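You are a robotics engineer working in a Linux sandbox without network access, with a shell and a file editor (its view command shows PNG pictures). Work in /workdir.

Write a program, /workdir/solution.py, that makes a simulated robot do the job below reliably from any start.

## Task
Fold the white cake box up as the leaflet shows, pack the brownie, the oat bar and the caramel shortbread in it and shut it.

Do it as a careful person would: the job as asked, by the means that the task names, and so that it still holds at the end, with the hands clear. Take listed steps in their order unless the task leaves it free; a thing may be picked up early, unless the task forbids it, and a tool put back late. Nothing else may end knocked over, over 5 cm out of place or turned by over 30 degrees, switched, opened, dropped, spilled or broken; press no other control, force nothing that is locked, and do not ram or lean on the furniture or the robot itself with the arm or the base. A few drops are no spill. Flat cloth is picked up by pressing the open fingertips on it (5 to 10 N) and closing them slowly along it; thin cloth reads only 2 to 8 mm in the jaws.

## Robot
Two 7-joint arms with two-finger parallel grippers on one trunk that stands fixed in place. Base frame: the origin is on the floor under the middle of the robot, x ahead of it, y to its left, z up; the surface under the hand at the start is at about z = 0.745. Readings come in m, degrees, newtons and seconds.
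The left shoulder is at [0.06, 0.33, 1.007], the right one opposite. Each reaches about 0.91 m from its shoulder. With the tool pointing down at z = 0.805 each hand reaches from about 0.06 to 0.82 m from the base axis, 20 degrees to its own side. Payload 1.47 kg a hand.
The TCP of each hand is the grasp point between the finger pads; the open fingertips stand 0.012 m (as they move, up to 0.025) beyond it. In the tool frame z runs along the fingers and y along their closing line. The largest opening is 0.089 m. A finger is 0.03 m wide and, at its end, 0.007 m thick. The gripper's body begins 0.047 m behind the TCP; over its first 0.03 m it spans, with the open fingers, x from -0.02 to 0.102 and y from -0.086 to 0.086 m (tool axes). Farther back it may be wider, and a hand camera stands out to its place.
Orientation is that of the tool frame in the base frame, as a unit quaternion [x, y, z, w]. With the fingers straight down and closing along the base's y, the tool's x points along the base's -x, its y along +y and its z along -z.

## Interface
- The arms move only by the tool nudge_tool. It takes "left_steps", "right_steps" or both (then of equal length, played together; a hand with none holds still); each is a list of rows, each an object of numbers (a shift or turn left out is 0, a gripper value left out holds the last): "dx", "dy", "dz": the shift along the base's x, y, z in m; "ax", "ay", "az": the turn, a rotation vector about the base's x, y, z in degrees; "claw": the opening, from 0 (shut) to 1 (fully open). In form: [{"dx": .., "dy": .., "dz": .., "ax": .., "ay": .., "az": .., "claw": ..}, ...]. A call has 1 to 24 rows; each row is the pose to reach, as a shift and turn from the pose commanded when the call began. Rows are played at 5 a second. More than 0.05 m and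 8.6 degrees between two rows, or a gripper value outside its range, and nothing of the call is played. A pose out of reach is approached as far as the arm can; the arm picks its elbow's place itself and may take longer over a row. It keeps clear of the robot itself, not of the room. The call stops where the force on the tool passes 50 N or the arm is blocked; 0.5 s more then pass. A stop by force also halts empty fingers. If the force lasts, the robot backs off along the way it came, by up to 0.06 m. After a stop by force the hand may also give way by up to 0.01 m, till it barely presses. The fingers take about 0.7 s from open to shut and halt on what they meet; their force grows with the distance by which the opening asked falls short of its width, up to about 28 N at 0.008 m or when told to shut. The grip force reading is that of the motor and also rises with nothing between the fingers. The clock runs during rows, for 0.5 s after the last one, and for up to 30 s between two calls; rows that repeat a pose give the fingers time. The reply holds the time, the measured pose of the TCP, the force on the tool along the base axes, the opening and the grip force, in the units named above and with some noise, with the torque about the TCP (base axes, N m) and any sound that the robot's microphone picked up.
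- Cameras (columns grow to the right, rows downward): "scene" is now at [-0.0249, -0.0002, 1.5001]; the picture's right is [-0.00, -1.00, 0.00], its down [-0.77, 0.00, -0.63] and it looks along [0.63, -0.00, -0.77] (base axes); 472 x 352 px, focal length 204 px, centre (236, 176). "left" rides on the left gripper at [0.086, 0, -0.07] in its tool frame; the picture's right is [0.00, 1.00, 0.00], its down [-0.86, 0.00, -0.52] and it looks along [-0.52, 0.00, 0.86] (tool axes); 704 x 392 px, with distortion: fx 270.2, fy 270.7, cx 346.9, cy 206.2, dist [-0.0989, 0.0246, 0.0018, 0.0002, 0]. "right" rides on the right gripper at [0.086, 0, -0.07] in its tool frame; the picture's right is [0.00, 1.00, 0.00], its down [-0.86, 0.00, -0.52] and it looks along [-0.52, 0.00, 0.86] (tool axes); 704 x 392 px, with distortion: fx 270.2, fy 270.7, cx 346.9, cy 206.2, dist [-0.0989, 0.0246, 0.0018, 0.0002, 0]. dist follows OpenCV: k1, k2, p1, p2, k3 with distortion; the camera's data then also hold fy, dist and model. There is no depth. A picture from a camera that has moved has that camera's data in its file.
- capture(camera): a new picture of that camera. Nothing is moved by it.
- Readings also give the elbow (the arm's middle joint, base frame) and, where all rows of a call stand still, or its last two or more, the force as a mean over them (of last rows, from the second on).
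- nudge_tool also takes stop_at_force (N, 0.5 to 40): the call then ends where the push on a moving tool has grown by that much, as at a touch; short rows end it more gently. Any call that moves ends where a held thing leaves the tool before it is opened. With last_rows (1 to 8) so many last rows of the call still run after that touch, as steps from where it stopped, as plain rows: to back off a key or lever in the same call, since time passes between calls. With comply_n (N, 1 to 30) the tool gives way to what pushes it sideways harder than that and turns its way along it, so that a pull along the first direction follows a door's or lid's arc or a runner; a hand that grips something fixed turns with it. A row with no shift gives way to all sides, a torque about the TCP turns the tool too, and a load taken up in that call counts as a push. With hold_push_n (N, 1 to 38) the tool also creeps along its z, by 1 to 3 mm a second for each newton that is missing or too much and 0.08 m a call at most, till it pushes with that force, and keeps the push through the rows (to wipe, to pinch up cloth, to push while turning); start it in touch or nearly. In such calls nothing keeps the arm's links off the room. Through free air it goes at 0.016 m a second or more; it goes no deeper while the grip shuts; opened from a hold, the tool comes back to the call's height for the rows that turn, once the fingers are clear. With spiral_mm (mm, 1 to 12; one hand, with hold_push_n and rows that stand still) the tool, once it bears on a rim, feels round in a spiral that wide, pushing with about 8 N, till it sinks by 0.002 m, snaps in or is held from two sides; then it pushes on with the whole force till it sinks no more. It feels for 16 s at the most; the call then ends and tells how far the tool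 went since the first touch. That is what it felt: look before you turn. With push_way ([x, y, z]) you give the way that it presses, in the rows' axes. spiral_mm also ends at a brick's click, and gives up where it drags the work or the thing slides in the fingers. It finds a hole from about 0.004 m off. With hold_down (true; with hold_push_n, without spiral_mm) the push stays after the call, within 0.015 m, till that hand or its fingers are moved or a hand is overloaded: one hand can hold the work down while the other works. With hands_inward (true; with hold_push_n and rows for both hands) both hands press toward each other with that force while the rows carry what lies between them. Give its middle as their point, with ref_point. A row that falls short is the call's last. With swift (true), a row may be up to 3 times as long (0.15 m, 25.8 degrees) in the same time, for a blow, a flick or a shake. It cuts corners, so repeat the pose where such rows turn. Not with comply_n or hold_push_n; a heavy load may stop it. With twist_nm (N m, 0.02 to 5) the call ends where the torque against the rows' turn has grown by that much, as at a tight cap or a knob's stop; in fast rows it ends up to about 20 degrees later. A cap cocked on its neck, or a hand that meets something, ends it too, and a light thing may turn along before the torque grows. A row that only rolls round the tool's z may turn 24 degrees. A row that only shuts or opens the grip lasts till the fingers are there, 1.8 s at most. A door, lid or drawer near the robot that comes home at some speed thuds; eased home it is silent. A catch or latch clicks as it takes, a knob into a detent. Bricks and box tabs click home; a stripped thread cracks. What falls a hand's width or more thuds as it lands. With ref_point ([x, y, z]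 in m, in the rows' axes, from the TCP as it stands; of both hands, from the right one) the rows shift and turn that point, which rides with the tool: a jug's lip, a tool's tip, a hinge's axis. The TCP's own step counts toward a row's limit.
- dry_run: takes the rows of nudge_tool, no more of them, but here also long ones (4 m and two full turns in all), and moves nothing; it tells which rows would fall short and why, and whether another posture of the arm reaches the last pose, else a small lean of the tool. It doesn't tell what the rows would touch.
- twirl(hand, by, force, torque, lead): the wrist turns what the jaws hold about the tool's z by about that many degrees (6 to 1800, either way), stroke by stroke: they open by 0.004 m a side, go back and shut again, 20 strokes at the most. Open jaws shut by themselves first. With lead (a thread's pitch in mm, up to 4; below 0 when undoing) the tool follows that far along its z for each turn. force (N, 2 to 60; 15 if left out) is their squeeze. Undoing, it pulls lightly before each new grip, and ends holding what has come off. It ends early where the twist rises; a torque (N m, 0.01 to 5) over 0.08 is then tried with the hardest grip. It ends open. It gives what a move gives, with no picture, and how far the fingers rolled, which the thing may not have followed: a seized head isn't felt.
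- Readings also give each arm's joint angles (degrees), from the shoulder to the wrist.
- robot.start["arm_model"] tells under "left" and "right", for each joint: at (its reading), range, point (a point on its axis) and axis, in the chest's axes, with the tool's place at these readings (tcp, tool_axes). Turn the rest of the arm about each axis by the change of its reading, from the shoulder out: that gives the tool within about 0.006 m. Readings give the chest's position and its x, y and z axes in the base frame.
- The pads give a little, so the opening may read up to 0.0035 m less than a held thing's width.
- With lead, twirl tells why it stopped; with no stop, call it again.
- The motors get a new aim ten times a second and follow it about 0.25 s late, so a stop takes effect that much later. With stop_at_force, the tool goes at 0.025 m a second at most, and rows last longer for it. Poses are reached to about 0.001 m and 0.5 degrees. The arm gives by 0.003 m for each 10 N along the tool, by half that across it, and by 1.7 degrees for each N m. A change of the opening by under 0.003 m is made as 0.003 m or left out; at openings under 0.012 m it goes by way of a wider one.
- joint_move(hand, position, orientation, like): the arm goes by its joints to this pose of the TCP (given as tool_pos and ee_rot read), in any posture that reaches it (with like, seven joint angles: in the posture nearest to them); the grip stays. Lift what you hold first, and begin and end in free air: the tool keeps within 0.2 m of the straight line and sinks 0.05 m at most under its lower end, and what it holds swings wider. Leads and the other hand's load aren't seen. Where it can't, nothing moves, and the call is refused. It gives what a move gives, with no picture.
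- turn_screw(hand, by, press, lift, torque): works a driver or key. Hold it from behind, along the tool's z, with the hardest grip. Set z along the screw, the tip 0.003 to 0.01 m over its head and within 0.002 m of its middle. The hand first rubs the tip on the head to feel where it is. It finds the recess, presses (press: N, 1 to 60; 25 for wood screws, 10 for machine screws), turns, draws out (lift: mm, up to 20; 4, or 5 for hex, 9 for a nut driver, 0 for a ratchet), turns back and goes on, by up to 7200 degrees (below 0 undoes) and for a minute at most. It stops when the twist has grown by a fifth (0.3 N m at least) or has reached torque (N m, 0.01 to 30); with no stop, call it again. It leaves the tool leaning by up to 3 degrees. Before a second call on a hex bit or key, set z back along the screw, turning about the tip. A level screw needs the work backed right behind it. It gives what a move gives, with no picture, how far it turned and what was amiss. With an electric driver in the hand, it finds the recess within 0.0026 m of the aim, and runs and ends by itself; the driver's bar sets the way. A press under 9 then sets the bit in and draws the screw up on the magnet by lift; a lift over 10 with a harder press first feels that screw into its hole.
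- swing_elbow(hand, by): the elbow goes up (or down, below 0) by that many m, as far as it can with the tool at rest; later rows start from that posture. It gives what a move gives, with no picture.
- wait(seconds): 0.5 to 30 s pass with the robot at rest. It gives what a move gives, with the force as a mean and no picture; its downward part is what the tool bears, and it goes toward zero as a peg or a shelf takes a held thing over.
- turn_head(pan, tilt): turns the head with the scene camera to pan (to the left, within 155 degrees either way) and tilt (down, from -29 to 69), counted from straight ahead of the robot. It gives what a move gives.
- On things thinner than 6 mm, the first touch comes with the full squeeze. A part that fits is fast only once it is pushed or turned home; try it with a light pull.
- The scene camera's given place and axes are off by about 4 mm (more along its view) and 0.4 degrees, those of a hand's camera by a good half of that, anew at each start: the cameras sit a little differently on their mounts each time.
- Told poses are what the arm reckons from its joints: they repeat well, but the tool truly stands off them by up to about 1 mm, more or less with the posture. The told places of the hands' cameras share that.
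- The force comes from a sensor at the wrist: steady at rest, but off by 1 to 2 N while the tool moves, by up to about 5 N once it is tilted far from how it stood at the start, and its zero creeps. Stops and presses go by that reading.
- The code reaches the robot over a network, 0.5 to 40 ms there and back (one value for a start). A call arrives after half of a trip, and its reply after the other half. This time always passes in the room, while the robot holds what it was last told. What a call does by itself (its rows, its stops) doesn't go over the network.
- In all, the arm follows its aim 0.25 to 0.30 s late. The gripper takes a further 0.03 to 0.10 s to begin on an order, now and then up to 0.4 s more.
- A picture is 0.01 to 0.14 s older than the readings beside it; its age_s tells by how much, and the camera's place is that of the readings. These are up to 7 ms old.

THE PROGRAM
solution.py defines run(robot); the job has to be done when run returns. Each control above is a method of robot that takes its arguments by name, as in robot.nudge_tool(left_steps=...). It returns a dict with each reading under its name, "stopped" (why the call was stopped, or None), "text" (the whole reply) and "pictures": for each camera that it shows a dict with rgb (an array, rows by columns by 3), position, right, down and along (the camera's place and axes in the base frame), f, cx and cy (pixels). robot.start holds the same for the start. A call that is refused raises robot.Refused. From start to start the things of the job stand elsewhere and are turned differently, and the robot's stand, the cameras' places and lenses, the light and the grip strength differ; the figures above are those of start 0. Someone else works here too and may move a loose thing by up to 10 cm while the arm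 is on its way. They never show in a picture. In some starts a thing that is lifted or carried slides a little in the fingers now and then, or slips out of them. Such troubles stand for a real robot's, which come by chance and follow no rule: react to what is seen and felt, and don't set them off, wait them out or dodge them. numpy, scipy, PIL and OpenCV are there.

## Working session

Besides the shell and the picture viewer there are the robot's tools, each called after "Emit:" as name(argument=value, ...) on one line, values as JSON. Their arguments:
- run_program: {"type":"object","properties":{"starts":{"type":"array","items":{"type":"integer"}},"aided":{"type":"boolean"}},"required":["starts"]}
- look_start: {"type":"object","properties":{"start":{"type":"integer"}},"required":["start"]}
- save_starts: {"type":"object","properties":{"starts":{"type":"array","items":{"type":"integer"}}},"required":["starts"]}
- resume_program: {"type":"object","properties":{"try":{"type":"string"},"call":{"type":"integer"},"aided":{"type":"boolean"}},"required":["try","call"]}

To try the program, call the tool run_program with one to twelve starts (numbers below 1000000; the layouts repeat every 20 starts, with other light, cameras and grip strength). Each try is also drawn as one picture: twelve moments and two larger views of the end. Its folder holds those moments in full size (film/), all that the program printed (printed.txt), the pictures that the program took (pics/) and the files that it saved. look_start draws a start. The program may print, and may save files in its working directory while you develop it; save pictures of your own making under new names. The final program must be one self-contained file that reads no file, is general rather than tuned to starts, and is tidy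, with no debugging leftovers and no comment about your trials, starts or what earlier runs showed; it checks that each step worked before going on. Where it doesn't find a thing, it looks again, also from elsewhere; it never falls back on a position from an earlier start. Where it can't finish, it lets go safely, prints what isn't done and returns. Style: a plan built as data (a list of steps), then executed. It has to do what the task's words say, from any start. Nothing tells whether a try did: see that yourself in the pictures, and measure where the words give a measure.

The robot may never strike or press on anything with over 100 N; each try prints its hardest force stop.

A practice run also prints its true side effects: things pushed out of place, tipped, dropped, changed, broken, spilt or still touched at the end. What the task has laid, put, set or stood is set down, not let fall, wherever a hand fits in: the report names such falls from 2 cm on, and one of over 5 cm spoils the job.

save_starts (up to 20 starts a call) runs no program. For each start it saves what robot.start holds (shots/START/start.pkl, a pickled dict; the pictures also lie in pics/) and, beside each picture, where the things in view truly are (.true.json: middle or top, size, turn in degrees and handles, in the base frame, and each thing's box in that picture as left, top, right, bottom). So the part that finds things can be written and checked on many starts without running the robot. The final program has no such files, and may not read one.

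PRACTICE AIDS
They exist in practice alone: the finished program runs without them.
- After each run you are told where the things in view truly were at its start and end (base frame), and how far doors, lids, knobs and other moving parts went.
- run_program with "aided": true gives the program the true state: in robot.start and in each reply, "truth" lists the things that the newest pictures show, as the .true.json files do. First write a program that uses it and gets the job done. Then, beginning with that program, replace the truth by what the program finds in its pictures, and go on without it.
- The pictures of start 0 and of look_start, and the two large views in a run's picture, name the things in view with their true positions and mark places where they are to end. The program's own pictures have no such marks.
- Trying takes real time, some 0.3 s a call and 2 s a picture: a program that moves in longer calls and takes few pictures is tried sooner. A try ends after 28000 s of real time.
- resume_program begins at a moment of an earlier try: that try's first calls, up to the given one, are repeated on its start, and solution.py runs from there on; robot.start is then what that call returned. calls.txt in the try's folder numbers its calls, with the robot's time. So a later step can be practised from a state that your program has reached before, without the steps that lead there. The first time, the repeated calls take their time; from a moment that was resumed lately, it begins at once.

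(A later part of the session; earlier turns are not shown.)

Emit:
run_program(starts=[2], aided=true)

```text
start 2: the program ran to its end; ended at 250 s after 127 calls; force stops 0; side effects: cake box is still touched; picture: runs/023_start2/film.png
truly, at the start (base frame, m): white cake box middle [0.518, 0.152, 0.746], turned -1.0 degrees; brownie middle [0.614, -0.191, 0.765], turned 131.0 degrees; white cake box inside top [0.518, 0.153, 0.748], turned -1.0 degrees; oat bar middle [0.542, -0.245, 0.764], turned 124.0 degrees; caramel shortbread middle [0.469, -0.298, 0.764], turned 129.0 degrees; white cake box left side middle [0.406, 0.154, 0.746], turned to 0.0 degrees (shut 90.0, open 0.0); white cake box left front ear middle [0.403, 0.036, 0.746], turned to -0.0 degrees (shut 90.0, open 0.0); white cake box front wall middle [0.515, 0.034, 0.746], turned to -0.0 degrees (shut 90.0, open 0.0); white cake box wall top middle [0.515, 0.005, 0.746], turned to -0.0 degrees (shut 90.0, open 0.0); white cake box inner wall middle [0.514, -0.023, 0.746], turned to 0.0 degrees (shut 90.0, open 0.0); white cake box left back ear middle [0.408, 0.271, 0.746], turned to 0.0 degrees (shut 90.0, open 0.0); white cake box back wall middle [0.52, 0.269, 0.746], turned to -0.0 degrees (shut 90.0, open 0.0); white cake box right side middle [0.63, 0.149, 0.746], turned to 0.0 degrees (shut 90.0, open 0.0); serving slate middle [0.542, -0.245, 0.749], turned 127.0 degrees; white cake box right front ear middle [0.627, 0.032, 0.746], turned to -0.0 degrees (shut 90.0, open 0.0); white cake box right back ear middle [0.632, 0.266, 0.746], turned to 0.0 degrees (shut 90.0, open 0.0)
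truly, at the end (base frame, m): white cake box middle [0.512, 0.149, 0.746], turned 0.0 degrees; brownie middle [0.614, -0.191, 0.765], turned 131.0 degrees; white cake box inside top [0.512, 0.151, 0.748], turned 0.0 degrees; oat bar middle [0.542, -0.245, 0.764], turned 124.0 degrees; caramel shortbread middle [0.469, -0.298, 0.764], turned 129.0 degrees; white cake box back wall middle [0.513, 0.267, 0.747], turned to 0.3 degrees (shut 90.0, open 0.0); white cake box inner wall middle [0.512, 0.047, 0.806], turned to 71.8 degrees (shut 90.0, open 0.0); white cake box wall top middle [0.512, 0.026, 0.79], turned to 26.0 degrees (shut 90.0, open 0.0); white cake box right side middle [0.6, 0.149, 0.772], turned to 87.7 degrees (shut 90.0, open 0.0); white cake box right back ear middle [0.619, 0.259, 0.771], turned to -39.1 degrees (shut 90.0, open 0.0); white cake box left side middle [0.425, 0.15, 0.772], turned to 87.7 degrees (shut 90.0, open 0.0); white cake box front wall middle [0.512, 0.042, 0.767], turned to 52.1 degrees (shut 90.0, open 0.0); white cake box left back ear middle [0.408, 0.26, 0.771], turned to -39.8 degrees (shut 90.0, open 0.0); white cake box left front ear middle [0.453, 0.06, 0.773], turned to 87.2 degrees (shut 90.0, open 0.0); white cake box right front ear middle [0.57, 0.059, 0.773], turned to 87.1 degrees (shut 90.0, open 0.0); white cake box lid middle [0.514, 0.379, 0.747], turned to -0.4 degrees (shut 90.0, open 0.0)
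truly, parts that move: white cake box left side turns from 90 (shut) to 0 (open) degrees: 0 at the start, 0 to 161.3 on the way, 87.7 at the end; white cake box left front ear turns from 90 (shut) to 0 (open) degrees: -0 at the start, -78.8 to 157.1 on the way, 87.2 at the end; white cake box front wall turns from 90 (shut) to 0 (open) degrees: -0 at the start, -0 to 90.6 on the way, 52.1 at the end; white cake box wall top turns from 90 (shut) to 0 (open) degrees: -0 at the start, -0 to 57.5 on the way, 26 at the end; white cake box inner wall turns from 90 (shut) to 0 (open) degrees: 0 at the start, 0 to 126 on the way, 71.8 at the end; white cake box left back ear turns from 90 (shut) to 0 (open) degrees: 0 at the start, -78.8 to 0.1 on the way, -39.8 at the end; white cake box back wall turns from 90 (shut) to 0 (open) degrees: -0 at the start, -0 to 0.3 on the way, 0.3 at the end; white cake box right side turns from 90 (shut) to 0 (open) degrees: 0 at the start, 0 to 160.8 on the way, 87.7 at the end
[ 0.4 -0.2  0.5] F [-0.8 -0.5  1.7] w 60.0 FW=73 IW=41 LFE=88 LS=87 RFE=88 RS=86 WT=19 | [1 1 1] 0 t0 
fw 90 tip [   0.7 -101.8   83.1] err [ 0.8 -0.3  0.2] F [-0.8 -1.1  1.8] w 60.0 FW=83 IW=41 LFE=89 LS=87 RFE=89 RS=86 WT=19 | [1 1 1] 0 t0 
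b 65 tip [  0.5 -95.   77. ] err [0.6 1.3 1.6] F [-0.7 -0.1  2.8] w 60.0 FW=86 IW=46 LFE=89 LS=87 RFE=89 RS=86 WT=22 | [1 1 1] 0 t0 
b 75 tip [  0.3 -92.7  71.9] err [0.3 1.1 2.2] F [-0.   0.4  3.6] w 60.3 FW=86 IW=51 LFE=89 LS=87 RFE=89 RS=86 WT=24 | [1 1 1] 0 t0 
level tip [  0.4 -81.   62.5] err [0.5 0.4 1.6] F [-0.2 -0.2  3.4] w 51.3 FW=90 IW=58 LFE=90 LS=87 RFE=90 RS=86 WT=28 | [1 1 1] 0 t0 
psi 10 tip [  0.3 -77.5  56.2] err [0.3 0.9 2.9] F [ 0.1 -0.1  3.4] w 51.3 FW=90 IW=66 LFE=90 LS=87 RFE=90 RS=86 WT=29 | [1 1 1] 0 t0 
   grip 0.7
psi 20 tip [  0.5 -75.6  48.8] err [0.4 0.6 2.4] F [-0.5  0.1  3.8] w 44.4 FW=90 IW=78 LFE=90 LS=87 RFE=91 RS=86 WT=30 | [1 1 1] 0 t0 
   grip 0.3
psi 30 tip [  0.4 -74.3  42.8] err [0.4 0.3 2.8] F [ 0.1 -0.3  4.1] w 37.1 FW=90 IW=88 LFE=90 LS=87 RFE=91 RS=86 WT=30 | [1 1 1] 0 t0 
   grip 0.8
psi 40 tip [  0.8 -75.6  37.1] err [0.8 0.5 2.9] F [-0.8 -0.1  4.2] w 33.6 FW=90 IW=98 LFE=90 LS=87 RFE=90 RS=86 WT=29 | [1 1 1] 0 t0 
   grip 0.7
  NOTE ['stopped in row 3 (right hand): the held thing left the tool; the commanded pose is now the measured one']
psi 50 tip [  0.7 -77.3  31.2] err [0.6 0.6 2.1] F [-0.1 -0.3  4. ] w 29.9 FW=90 IW=110 LFE=90 LS=87 RFE=90 RS=86 WT=27 | [1 1 1] 0 t0 
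   grip 1.0
psi 60 tip [  0.9 -80.7  26.8] err [ 0.9 -0.4  2. ] F [1.  0.1 1.9] w 23.2 FW=90 IW=124 LFE=90 LS=87 RFE=90 RS=86 WT=27 | [1 1 1] 0 t0 
   grip 0.0
psi 70 tip [ -0.1 -81.1  24.8] err [0.1 1.6 3.2] F [-0.7  0.8  5.2] w 22.9 FW=90 IW=126 LFE=90 LS=87 RFE=90 RS=87 WT=27 | [1 1 1] 0 t0 
   grip 5.1
psi 80 tip [ -0.1 -82.9  22.6] err [-0.1  2.5  3.4] F [-0.8  1.   5.9] w 19.1 FW=90 IW=125 LFE=90 LS=87 RFE=90 RS=87 WT=36 | [1 1 1] 0 t0 
   grip 10.7
psi 90 tip [ -0.1 -85.9  19.9] err [-0.   2.3  2. ] F [-0.6  1.7  4.5] w 13.3 FW=90 IW=123 LFE=90 LS=87 RFE=90 RS=87 WT=49 | [1 1 1] 0 t0 
   grip 9.2
pinch tip [ -0.1 -87.8  18.7] err [-0.   0.5  0.7] F [-1.4  0.4  2.9] w 9.3 FW=91 IW=122 LFE=90 LS=88 RFE=90 RS=88 WT=58 | [1 1 1] 0 t0 
open tip [ -0.2 -87.4  18.9] err [-0.1  0.2 -0.2] F [0.5 2.1 0.1] w 32.5 FW=89 IW=115 LFE=90 LS=88 RFE=90 RS=88 WT=44 | [1 1 1] 0 t0 
free tip [ -0.  -86.1 118.3] err [ 0.1  0.4 -1.6] F [-0.5  0.1  0. ] w 69.6 FW=52 IW=72 LFE=87 LS=88 RFE=87 RS=88 WT=26 | [0 0 1] 0 t0
```

```bash
cd /workdir; head -c -2300 runs/023*/printed.txt | cut -c1-130
```

```text
frame [517.8 151.6 745. ] -1.13
jump right None [36.9, 12.9, -5.6, 102.5, 1.4, 64.9, 121.7] [ 0.1 -0.4  0.3]
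jump left None [9.8, -0.7, -6.4, 119.3, 0.1, 61.6, 2.2] [0.2 0.4 0.2]
frame [518.  151.6 745. ] -1.24
 hold 2 tip [  1.4 -13.3   7.9] err [1.1 1.4 0.8] F [-5.  -0.7 25.6] w 0.0  | [1 1 1] -1 t0 
frame [519.  152.6 745. ] -1.13
loaded 3 [49.8  0.5] [11.3  1.3]  | [-1  0  1] -1 t0 
arc [44.4 23.3] [11.4  0.1] RS=27 | [-1  0  1] -1 t0 
released [56.4 16.5] [ 0.1 -0.3] RS=8 | [-1  0  1] -1 t0 
under [49.1  2.3] [2.8 0.4] RS=9 | [-1  0  1] -1 t0 
push [41.2 23.7] [ 4.8 -2.6] RS=35 | [-1  0  1] -1 t0 
push [ 6.1 41.5] [3.9 2.2] RS=83 | [-1  0  1] -1 t0 
over 2 [-35.   14.4] [14.6 13. ] RFE=-75 RS=160 | [-1  0  1] -1 t0 
 free [16.  37.8] [-0.1 -0.1] RFE=-36 RS=86 | [-1  0  1] -1 t0 
over 0 [-37.7  15.3] [12.3 16.1] RFE=-76 RS=161 | [-1  0  1] -1 t0 
 free [15.6 37.1] [-0.2 -0.3] RFE=-38 RS=89 | [-1  0  1] -1 t0 
over 0 [-37.9  15.1] [11.1 17.3] RFE=-77 RS=161 | [-1  0  1] -1 t0 
 free [16.1 37.4] [-0.1  0.2] RFE=-39 RS=91 | [-1  0  1] -1 t0 
 hold 2 tip [ 1.8 15.   7.3] err [ 1.  -0.   0.3] F [ 5.3  0.1 26.4] w 0.0 RFE=-39 RS=91 | [ 0 -4  1] -1 t0 
frame [518.9 149.  745. ] -0.75
loaded 2 [50.5  0.9] [12.   3.3]  | [0 0 1] -1 t0 
arc [45.8 21.8] [15.   1.2] LS=24 | [0 0 1] -1 t0 
released [56.2 15.4] [0.  0.1] LS=7 | [0 0 1] -1 t0 
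under [49.9  1.5] [4.5 0.5] LS=6 | [0 0 1] -1 t0 
push [44.9 21.6] [ 6.9 -2. ] LS=28 | [0 0 1] -1 t0 
push [ 4.9 40.5] [3.9 1.7] LS=85 | [0 0 1] -1 t0 
over 1 [-37.4  15.3] [13.  19.6] LFE=-78 LS=161 | [0 0 1] -1 t0 
 free [15.9 38.5] [ 0.1 -0.1] LFE=-37 LS=83 | [0 0 1] -1 t0 
over 0 [-37.8  15.4] [14.6 22.3] LFE=-79 LS=161 | [0 0 1] -1 t0 
 free [16.1 37.8] [0.1 0.2] LFE=-38 LS=87 | [0 0 1] -1 t0 
over 0 [-37.6  15.3] [15.  21.7] LFE=-79 LS=161 | [0 0 1] -1 t0 
 free [16.  38.5] [-0.1  0. ] LFE=-40 LS=90 | [0 0 1] -1 t0 
 hold 3 tip [ 1.7 59.7  7.3] err [ 1.1 -0.5  0.3] F [ 0.4  3.5 23.9] w 0.0 LFE=-40 LS=89 | [-7  1  1] -1 t0 
frame [512.  149.7 745. ] -0.72
gripped tip [ -99.7 -132.5   34.3] err [ 0.5 -0.1  0.7] F [-1.2 -0.8  1.8] w 3.2 LFE=-15 LS=88 | [0 0 1] -1 t0 
twist tip [-70.2 -46.4  36.1] err [ 2.3 -1.2  1.1] F [ 1.3 -1.8  1.8] w 3.5 LFE=157 LS=86 | [0 0 1] -1 t0 
twist tip [-70.  -46.2  36.1] err [ 2.4 -1.1  1.1] F [ 1.2 -2.4  2.5] w 3.5 LFE=157 LS=86 | [ 0 -1  1] -1 t0 
twist tip [-70.2 -46.1  36. ] err [ 2.2 -1.   1. ] F [ 2.2 -2.2  1.8] w 3.5 LFE=157 LS=86 | [ 0 -1  1] -1 t0 
free tip [-47.  -91.9 106.3] err [-0.8 -0.4 -0.4] F [-0.3 -0.  -0.6] w 24.1 LFE=86 LS=87 | [ 0 -1  1] -1 t0 
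gripped tip [ 100.3 -132.6   33.7] err [0.1 0.1 0.1] F [-0.4 -1.5  0. ] w 3.2 RFE=-16 RS=88 | [ 0 -1  1] -1 t0 
twist tip [ 70.5 -48.6  35.6] err [-1.7 -3.4  0.6] F [ -5.3 -10.1   4.8] w 3.5 RFE=156 RS=86 | [ 0 -1  1] -1 t0 
twist tip [ 70.8 -47.9  35.5] err [-1.4 -2.7  0.5] F [-4.6 -9.6  4.5] w 3.5 RFE=157 RS=86 | [ 0 -1  1] -1 t0 
twist tip [ 71.  -47.5  35.5] err [-1.3 -2.4  0.5] F [-4.1 -8.6  4.6] w 3.5 RFE=157 RS=86 | [ 0 -1  1] -1 t0 
free tip [ 46.1 -91.5 107.1] err [ 0.  -0.   0.4] F [-0.4  0.2  0.2] w 24.1 RFE=86 RS=86 | [ 0 -1  1] -1 t0 
frame [511.9 149.  745. ] -0.75
loaded 3 [52.2  0.2] [11.1  2.7] LFE=86 LS=87 RFE=86 RS=86 | [0 0 1] -1 t0 
arc [24.7 40.5] [5.  2.8] IW=47 LFE=86 LS=87 RFE=86 RS=86 WT=17 | [1 1 1] 0 t0 
released [59.  34.8] [-0.1  0. ] IW=20 LFE=86 LS=87 RFE=86 RS=86 WT=4 | [1 1 1] 0 t0 
up [-9.3 91.8] [1.4 1.8] FW=71 IW=42 LFE=87 LS=87 RFE=87 RS=86 WT=15 | [1 1 1] 0 t0 
level [-43.9  63.2] [2.1 3.5] FW=90 IW=56 LFE=90 LS=87 RFE=91 RS=86 WT=29 | [1 1 1] 0 t0 
free [ 55.  130.7] [-0.1  0.2] FW=46 IW=26 LFE=87 LS=87 RFE=87 RS=86 WT=11 | [1 1 1] 0 t0 
fw 50 tip [   0.8 -160.1   82.1] err [0.8 0.  0.9] F [ 0.2 -1.   2.2] w 60.0 FW=42 IW=41 LFE=87 LS=87 RFE=87 RS=86 WT=18 | [1 1 1]
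fw 60 tip [   0.6 -145.7   86. ] err [0.6 0.1 0.5] F [ 0.7 -0.9  2.2] w 60.0 FW=51 IW=41 LFE=87 LS=87 RFE=87 RS=86 WT=18 | [1 1 1]
fw 70 tip [   0.4 -131.    88.1] err [ 0.4 -0.1  0.9] F [-0.8 -0.8  2.5] w 60.0 FW=61 IW=41 LFE=87 LS=87 RFE=87 RS=86 WT=19 | [1 1
fw 80 tip [   0.3 -116.3   86.8] err [ 0.4 -0.2  0.5] F [-0.8 -0.5  1.7] w 60.0 FW=73 IW=41 LFE=88 LS=87 RFE=88 RS=86 WT=19 | [1 1
fw 90 tip [   0.7 -101.8   83.1] err [ 0.8 -0.3  0.2] F [-0.8 -1.1  1.8] w 60.0 FW=83 IW=41 LFE=8
```

```bash
cd /workdir; ls; wc dev/*
```

```text
dev
geo.py
pics
rect.py
runs
shots
show.py
solution.py
start0
tools_sheet.py
top.py
view
   37    93  2113 dev/e1.py
   37    71  1827 dev/e2.py
   25    53  1388 dev/e3.py
   18    57   815 dev/e4.py
    9    39   636 dev/e5.py
   18    29  1006 dev/e6.py
  106   398  6350 dev/lib0.py
   98   292  5453 dev/steps.py
  348  1032 19588 total
```

```bash
cd /workdir; cat dev/lib0.py dev/steps.py dev/e6.py
```

```text
import re
import numpy as np
from scipy.spatial.transform import Rotation as R, Slerp
np.set_printoptions(precision=1,suppress=True,linewidth=200)
FULL=88.9
def tip_reach(w):
    a=np.arccos((w/2-9.0)/55.0)
    return 55.0*np.sin(a)-29.9
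def aim(along,cam):
    z=np.array(along,float); z/=np.linalg.norm(z)
    x=np.array(cam,float); x-=z*(x@z); x/=np.linalg.norm(x)
    return R.from_matrix(np.column_stack([x,np.cross(z,x),z]))
def rot(ax,deg): return R.from_euler(ax,deg,degrees=True)
def down(cam_az): return aim([0,0,-1],[np.cos(np.radians(cam_az)),np.sin(np.radians(cam_az)),0])
class Rig:
    def __init__(s,robot):
        s.robot=robot; s.last=robot.start; s.cmd={}; s.w={}; s.show=None
        for h in('left','right'): s.sync(h); s.w[h]=s.last[h+'_gripper_width']*1000
        s.o=np.zeros(3); s.R=R.identity(); s.T={}; s.note(s.last)
    def note(s,r):
        s.last=r
        s.T={t['name'].replace('white cake box ',''):t for t in r.get('truth',[])}
    def pose(s,h): return np.array(s.last[h+'_tool_pos'])*1000,R.from_quat(s.last[h+'_ee_rot'])
    def sync(s,h): s.cmd[h]=s.pose(h)
    def frame_truth(s):
        b=s.T['white cake box']; P={'left side':(-86.5,0),'right side':(86.5,0),'front wall':(0,-91.5),'back wall':(0,91.5)}
        A=[(0,0)];B=[b['centre'][:2]]
        for n,p in P.items():
            if n in s.T: A.append(p);B.append(s.T[n]['pivot'][:2])
        if 'lid' in s.T and abs(s.T['back wall']['now'])<1 and abs(s.T['lid']['now'])<1: A+= [(0,229.4),(0,142.6)]; B+=[s.T['lid']['centre'][:2],s.T['lid']['pivot'][:2]]
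        A=np.array(A,float);B=np.array(B)*1000;a=A-A.mean(0);b=B-B.mean(0)
        yaw=np.arctan2((a[:,0]*b[:,1]-a[:,1]*b[:,0]).sum(),(a*b).sum())
        s.R=R.from_euler('z',yaw); s.o=np.r_[B.mean(0),745.0]-s.R.apply(np.r_[A.mean(0),0])
        print('frame',s.o,round(np.degrees(yaw),2))
    def P(s,p,r,w,ref=(0,0,0)):
        """box-frame point p of tool point ref (x, finger side/offset y, z beyond tip)"""
        Rw=s.R*r
        return (s.o+s.R.apply(np.array(p,float))-Rw.apply(np.array([ref[0],ref[1],tip_reach(w)+ref[2]])),Rw,w)
    def tip(s,h,ref=(0,0,0)):
        p,r=s.pose(h); w=s.last[h+'_gripper_width']*1000
        return s.R.inv().apply(p+r.apply([ref[0],ref[1],tip_reach(w)+ref[2]])-s.o)
    def force(s,h): return s.R.inv().apply(s.last[h+'_force'])
    def dense(s,h,way,step,turn):
        out=[];p0,r0=s.cmd[h];w0=s.w[h]
        for p,r,w in way:
            rv=(r*r0.inv()).as_rotvec()
            n=int(max(np.linalg.norm(p-p0)/step,np.degrees(np.linalg.norm(rv))/turn,1e-9)-1e-6)+1
            for i in range(1,n+1): out.append((p0+(p-p0)*i/n,R.from_rotvec(rv*i/n)*r0,w0+(w-w0)*i/n))
            p0,r0,w0=p,r,w
        return out
    def go(s,step=35,turn=8,left=None,right=None,**opt):
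        paths={h:s.dense(h,w,step,turn) for h,w in(('left',left),('right',right)) if w}
        n=max(map(len,paths.values()))
        for h in paths: paths[h]+=[paths[h][-1]]*(n-len(paths[h]))
        k=0
        while k<n:
            arg={}; start={h:(*s.cmd[h],s.w[h]) for h in paths}
            for h,pa in paths.items():
                p0,r0=s.cmd[h]; rows=[]
                for p,r,w in pa[k:k+24]:
                    d=(p-p0)/1000; a=(r*r0.inv()).as_rotvec(degrees=True)
                    rows.append(dict(zip(('dx','dy','dz','ax','ay','az','claw'),map(float,(*d,*a,np.clip(w/FULL,0,1))))))
                arg[h+'_steps']=rows; s.cmd[h]=(p,r); s.w[h]=w
            s.note(s.robot.nudge_tool(**arg,**opt))
            extra=[l for l in s.last['text'].split('\n') if not l.startswith(('t:','left_','right_','chest','head pan','left joints','right joints','stops so far')) and 'as much as was asked' not in l]
            if extra: print('  NOTE',extra)
            if any('short' in l or 'reach' in l for l in extra): raise RuntimeError(extra)
            why=s.last['stopped']
            if not why: k+=24; continue
            if 'left the tool' in why:
                for h in paths: s.sync(h)
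                rest={h:pa[k+int(re.search(r'row (\d+)',why)[1])-1:] for h,pa in paths.items()}
                return s.go(step,turn,**rest,**opt)
            if 'now the measured one' in why:
                for h in s.cmd: s.sync(h)
                raise RuntimeError(why)
            for h,pa in paths.items():
                pts=[start[h]]+pa[k:k+24]; q=s.pose(h)[0]; best=None
                for (a,ra,wa),(b,rb,wb) in zip(pts,pts[1:]):
                    f=np.clip((q-a)@(b-a)/max((b-a)@(b-a),1e-9),0,1); c=a+f*(b-a); e=np.linalg.norm(q-c)
                    if best is None or e<best[0]: best=(e,c,R.from_rotvec((rb*ra.inv()).as_rotvec()*f)*ra,wa+f*(wb-wa))
                s.cmd[h]=best[1:3]; s.w[h]=best[3]
            return why
    def jump(s,h,P,like=None):
        p,r,w=P; kw={'like':like} if like else {}
        s.note(s.robot.joint_move(hand=h,position=list(map(float,p/1000)),orientation=list(map(float,r.as_quat())),**kw)); s.cmd[h]=(p,r)
        print('jump',h,s.last['stopped'],s.last[h+'_joint angles'],s.pose(h)[0]-p)
    def snap(s,c):
        r=s.robot.capture(camera=c); 
        if 'truth' in r: s.T={t['name'].replace('white cake box ',''):t for t in r.get('truth',[])}
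        return r['pictures'][c]
    def angles(s):
        ab=lambda n:''.join(x[0] for x in n.split()).upper() if n!='lid' else 'lid'
        b=s.T.get('white cake box')
        return ' '.join(f"{ab(n)}={t['now']:.0f}" for n,t in sorted(s.T.items()) if 'now' in t and abs(t['now'])>0.4 and (s.show is None or ab(n) in s.show))+(f" | {s.R.inv().apply(np.array(b['centre'])*1000-s.o).round().astype(int)} {b['yaw']:.0f} t{b['tilt']}" if b else '')
    def say(s,tag,h,ref=(0,0,0)):
        print(tag,'tip',s.tip(h,ref),'err',s.R.inv().apply(s.pose(h)[0]-s.cmd[h][0]),'F',s.force(h),'w',round(s.last[h+'_gripper_width']*1000,1),s.angles(), s.last.get('sound',''))
    def hold(s,h,n,lean=(0,0)):
        opt=dict(hold_push_n=n,hold_down=True,push_way=[0,0,-1])
        s.note(s.robot.nudge_tool(**{h+'_steps':[{'dx':0.0}]*6},**opt))
        for i in range(4):
            f=np.array(s.last[h+'_force'])[:2]+s.R.apply([*lean,0])[:2]; d=f/1.7/1000
            if np.linalg.norm(f)<1.5: break
            s.note(s.robot.nudge_tool(**{h+'_steps':[{'dx':float(d[0]*k),'dy':float(d[1]*k)} for k in(.33,.66,1,1,1)]},**opt))
        s.say(f' hold {i}',h)
        s.sync(h)
UP=np.array([0,0,1.])
cs=lambda a:(np.cos(np.radians(a)),np.sin(np.radians(a)))
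class Plane:
    def __init__(s,g,h,hinge,out,r,w,ref):
        s.g,s.h,s.hinge,s.out,s.r,s.w,s.ref=g,h,np.array([*hinge,0.]),np.array([*out,0.]),r,w,ref
    def at(s,d,z): return s.g.P(s.hinge+s.out*d+UP*z,s.r,s.w,s.ref)
    def go(s,pts,**k): return s.g.go(**{s.h:[s.at(*p) for p in pts]},**k)
    def meas(s,tag):
        g=s.g;t=g.tip(s.h,s.ref)-s.hinge; f=g.force(s.h); m,f=np.array([t@s.out,t[2]]),np.array([f@s.out,f[2]])
        if tag: print(tag,m,f,g.angles(),g.last.get('sound',''))
        return m,f
def lift(p,L0,N=13,end=34,gap=5):
    p.go([(L0+gap,70),(L0+gap,5)])
    p.go([(L0+gap,-3)],step=1.5,stop_at_force=1.5)
    z0=p.meas('')[0][1]
    c=np.array([L0-N/3,z0-0.3]); p.go([(L0+gap,z0),c],step=1.5)
    for i in range(4):
        m,f=p.meas('')
        if abs(N-f[0])<N/12 and m[1]<z0+0.5: break
        c+=[-(N-f[0])/1.6,min(0,z0-m[1])+max(0,f[1]-1.5)/3.5]; p.go([c],step=1)
    m,f=p.meas(f'loaded {i}'); off=c-m; L=m[0]
    def arc(a):
        c,s=cs(a); return np.array([(L+off[0])*c-off[1]*s,z0+(L+off[0])*s+off[1]*c])
    p.go([arc(b) for b in np.linspace(0,end,13)[1:]],step=20); m,f=p.meas(f'arc')
    p.go([(L0+gap,m[1]-6)],step=5); return p.meas('released')
def raise_(p,L0,a0,below=12,pre=3):
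    p.go([(L0+6,2),(L0*cs(a0)[0]-pre,2)],step=4); p.meas('under')
    pts=[]
    for a in range(a0+8,91,10):
        c,s=cs(a); pts.append((L0*c+1.5*s-pre,min(L0-below,2+L0*(s-cs(a0)[1]))))
    p.go(pts[:3],step=L0/13); p.meas('push'); p.go(pts[3:],step=L0/8); p.meas('push')
def overfold(p,end,cycles):
    on=lambda a,rad=40:np.array([rad*cs(a)[0]+1.5*cs(a)[1],1.5+rad*cs(a)[1]-1.5*cs(a)[0]])
    want=on(end); cmd=want-[0,5]
    for c in range(cycles):
        p.go([on(a) for a in range(80 if c else 100,141,12)]+[(on(140)+cmd)/2,cmd],step=10)
        for k in range(3):
            e=want-p.meas('')[0]
            if e[1]>-1: break
            cmd=cmd+e*[1,1.1]; p.go([cmd],step=2)
        p.meas(f'over {k}')
        p.go([on(a) for a in range(140,60,-12)],step=15); p.meas(' free')
def side(g,h,sx,r,y=20,n=3,end=159):
    p=Plane(g,h,(sx*86.5,y),(sx,0),r,0,(-15,0,0))
    g.show=('LS','LFE') if sx<0 else ('RS','RFE')
    lift(p,51.5); raise_(p,51.5,6,pre=4)
    overfold(p,end,n)
    p.go([(20,85)])
def twist(g,h,hinge,axis,flap,r,rad,first,end,back,cycles=1,wide=50,approach=70):
    """grip a flap (direction flap from the hinge point) and turn it about axis"""
    hinge,axis,flap=(np.array(v,float) for v in(hinge,axis,flap))
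    def at(a,w,off=0):
        T=R.from_rotvec(axis*np.radians(a))
        return g.P(hinge+T.apply(flap*rad-r.apply([0,0,off])),T*r,w)
    arc=lambda a,b:[at(x,0) for x in np.linspace(a,b,int(abs(b-a)/8)+2)[1:]]
    g.go(**{h:[at(first,wide,approach),at(first,wide)]})
    g.go(**{h:[at(first,wide*k) for k in(.75,.5,.25,.05,0,0)]}); g.say('gripped',h)
    for c in range(cycles):
        g.go(**{h:arc(back if c else first,end)}); g.say('twist',h)
        g.go(**{h:arc(end,back)})
    g.go(**{h:[at(back,10),at(back,20),at(back,24),at(back,24,approach)]}); g.say('free',h)
def ear(g,h,sx,sy,end=160,lean=3,cycles=3):
    g.show=[('L' if sx<0 else 'R')+x for x in('S','FE' if sy<0 else 'BE')]
    up=np.array([sx*cs(lean)[1],0,cs(lean)[0]]); flap=np.array([0,sy,0.])
    twist(g,h,np.array([sx*86.5,sy*88.2,1.5])+up*33,up*sx*sy,flap,aim(-up,-sx*flap),46,-15,end,86,cycles,wide=80)
def pin(g,h,xy,n=26,push=(0,0),lean=20):
    r=rot('x',lean)*down(-90) if h=='right' else rot('x',-lean)*down(90)
    g.go(**{h:[g.P([*xy,100],r,0),g.P([*xy,15],r,0)]})
    g.go(**{h:[g.P([*xy,7],r,0)]},step=2); g.hold(h,n,push); g.snap(h); g.frame_truth()
    return r
def unpin(g,h,z=100):
    p,r=g.cmd[h]; q=g.pose(h)[0]
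    g.go(**{h:[(p+[0,0,4],r,0),(p+[0,0,8],r,0),(p+[0,0,12],r,0),(p+[0,0,16],r,0),(p+[0,0,z],r,0)]}); g.sync(h)
def front_wall(g,h):
    g.show=('FW','WT','IW','LS','RS','LFE','RFE')
    r=rot('x',-1.5)*down(-90)
    lift(Plane(g,h,(0,-146),(0,-1),r,0,(-15,0,0)),54,N=11,end=60)
    p=Plane(g,h,(0,-91.5),(0,-1),r,0,(-15,0,0))
    p.go([(114,2),(104,2)],step=4)
    p.go([(L*cs(a)[0],L*cs(a)[1]-10) for a in range(15,100,10) for L in[np.interp(a,(5,25),(105,101))]],step=10); p.meas('up')
    pts=[(-3.3+42*cs(a)[0]+1.5*cs(a)[1],52.7+42*cs(a)[1]-1.5*cs(a)[0]) for a in range(110,171,10)]
    p.go(pts,step=8); p.meas('level')
    p.go(pts[::-1]+[(10,92),(55,85),(55,130)],step=20); p.meas('free')
def roll(g,h,bend=55):
    def at(din,dout,z,r=down(0)): return g.P([0,-91.5-(din+dout)/2,z],r,dout-din)
    def push(fw,b,rho=35):
        q=51.2*np.array(cs(fw))+6.6*np.array(cs(fw+10))+rho*np.array(cs(fw+b))+1.5*np.array(cs(fw+b-90))+[0,1.5]
        return at(q[0]+7,q[0]+67,q[1])
    g.go(**{h:[at(55,115,120),at(55,115,78)]})
    for fw in (50,60,70,80,90): g.go(**{h:[push(fw,bend)]},step=6); g.say(f'fw {fw}',h)
    for b in (65,75): g.go(**{h:[push(90,b)]},step=6); g.say(f'b {b}',h)
    g.go(**{h:[at(-36,16,61)]},step=4); g.say('level',h)
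    for psi in range(10,91,10):
        c,s=cs(psi)
        g.go(**{h:[at(-(2+6*psi/90)-36*c,np.interp(psi,(10,30),(12,1.5)),60-6*psi/90-36*s)]},step=2); g.say(f'psi {psi}',h); print('   grip',g.last[h+'_grasp_force'])
    P=at(-8.1,1.5,18); g.go(**{h:[(P[0],P[1],0)]*3}); g.say('pinch',h); g.snap('left')
    g.go(**{h:[at(-20,12,19)]},step=3); g.say('open',h)
    g.go(**{h:[at(-40,30,19),at(-40,30,120)]}); g.snap('left'); g.snap(h); g.say('free',h)
def run(robot):
    g=Rig(robot); g.frame_truth()
    rL=down(0); rR=down(-90)
    g.jump('right',g.P([0,-200,200],rR,FULL),like=[30,20,0,90,0,70,130])
    g.jump('left',g.P([0,150,200],rL,FULL),like=[20,20,0,90,0,70,0])
    g.snap('right'); g.snap('left'); g.frame_truth()
    g.go(left=[g.P([140,80,100],rL,0)])
    rH=pin(g,'right',(0,-15),push=(6,0))
    side(g,'left',1,rot('y',1.5)*rL); unpin(g,'right')
    g.go(left=[g.P([50,200,120],down(90),0)],right=[g.P([-60,-160,120],down(0),0),g.P([-150,-160,120],down(90),0),g.P([-160,-100,120],down(180),0)])
    rH=pin(g,'left',(0,15),push=(-6,0))
    side(g,'right',-1,rot('y',-1.5)*down(180),y=-20)
    g.go(right=[g.P([-130,-130,100],down(90),0),g.P([-130,-130,100],down(0),0),g.P([-130,-130,100],rR,0)])
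    unpin(g,'left',20); pin(g,'left',(0,60),24,push=(0,-4))
    ear(g,'right',-1,-1); ear(g,'right',1,-1)
    g.go(right=[g.P([0,-200,100],rR,0)]); g.snap('right'); g.frame_truth()
    front_wall(g,'right'); g.snap('right')
    roll(g,'right',50)
```

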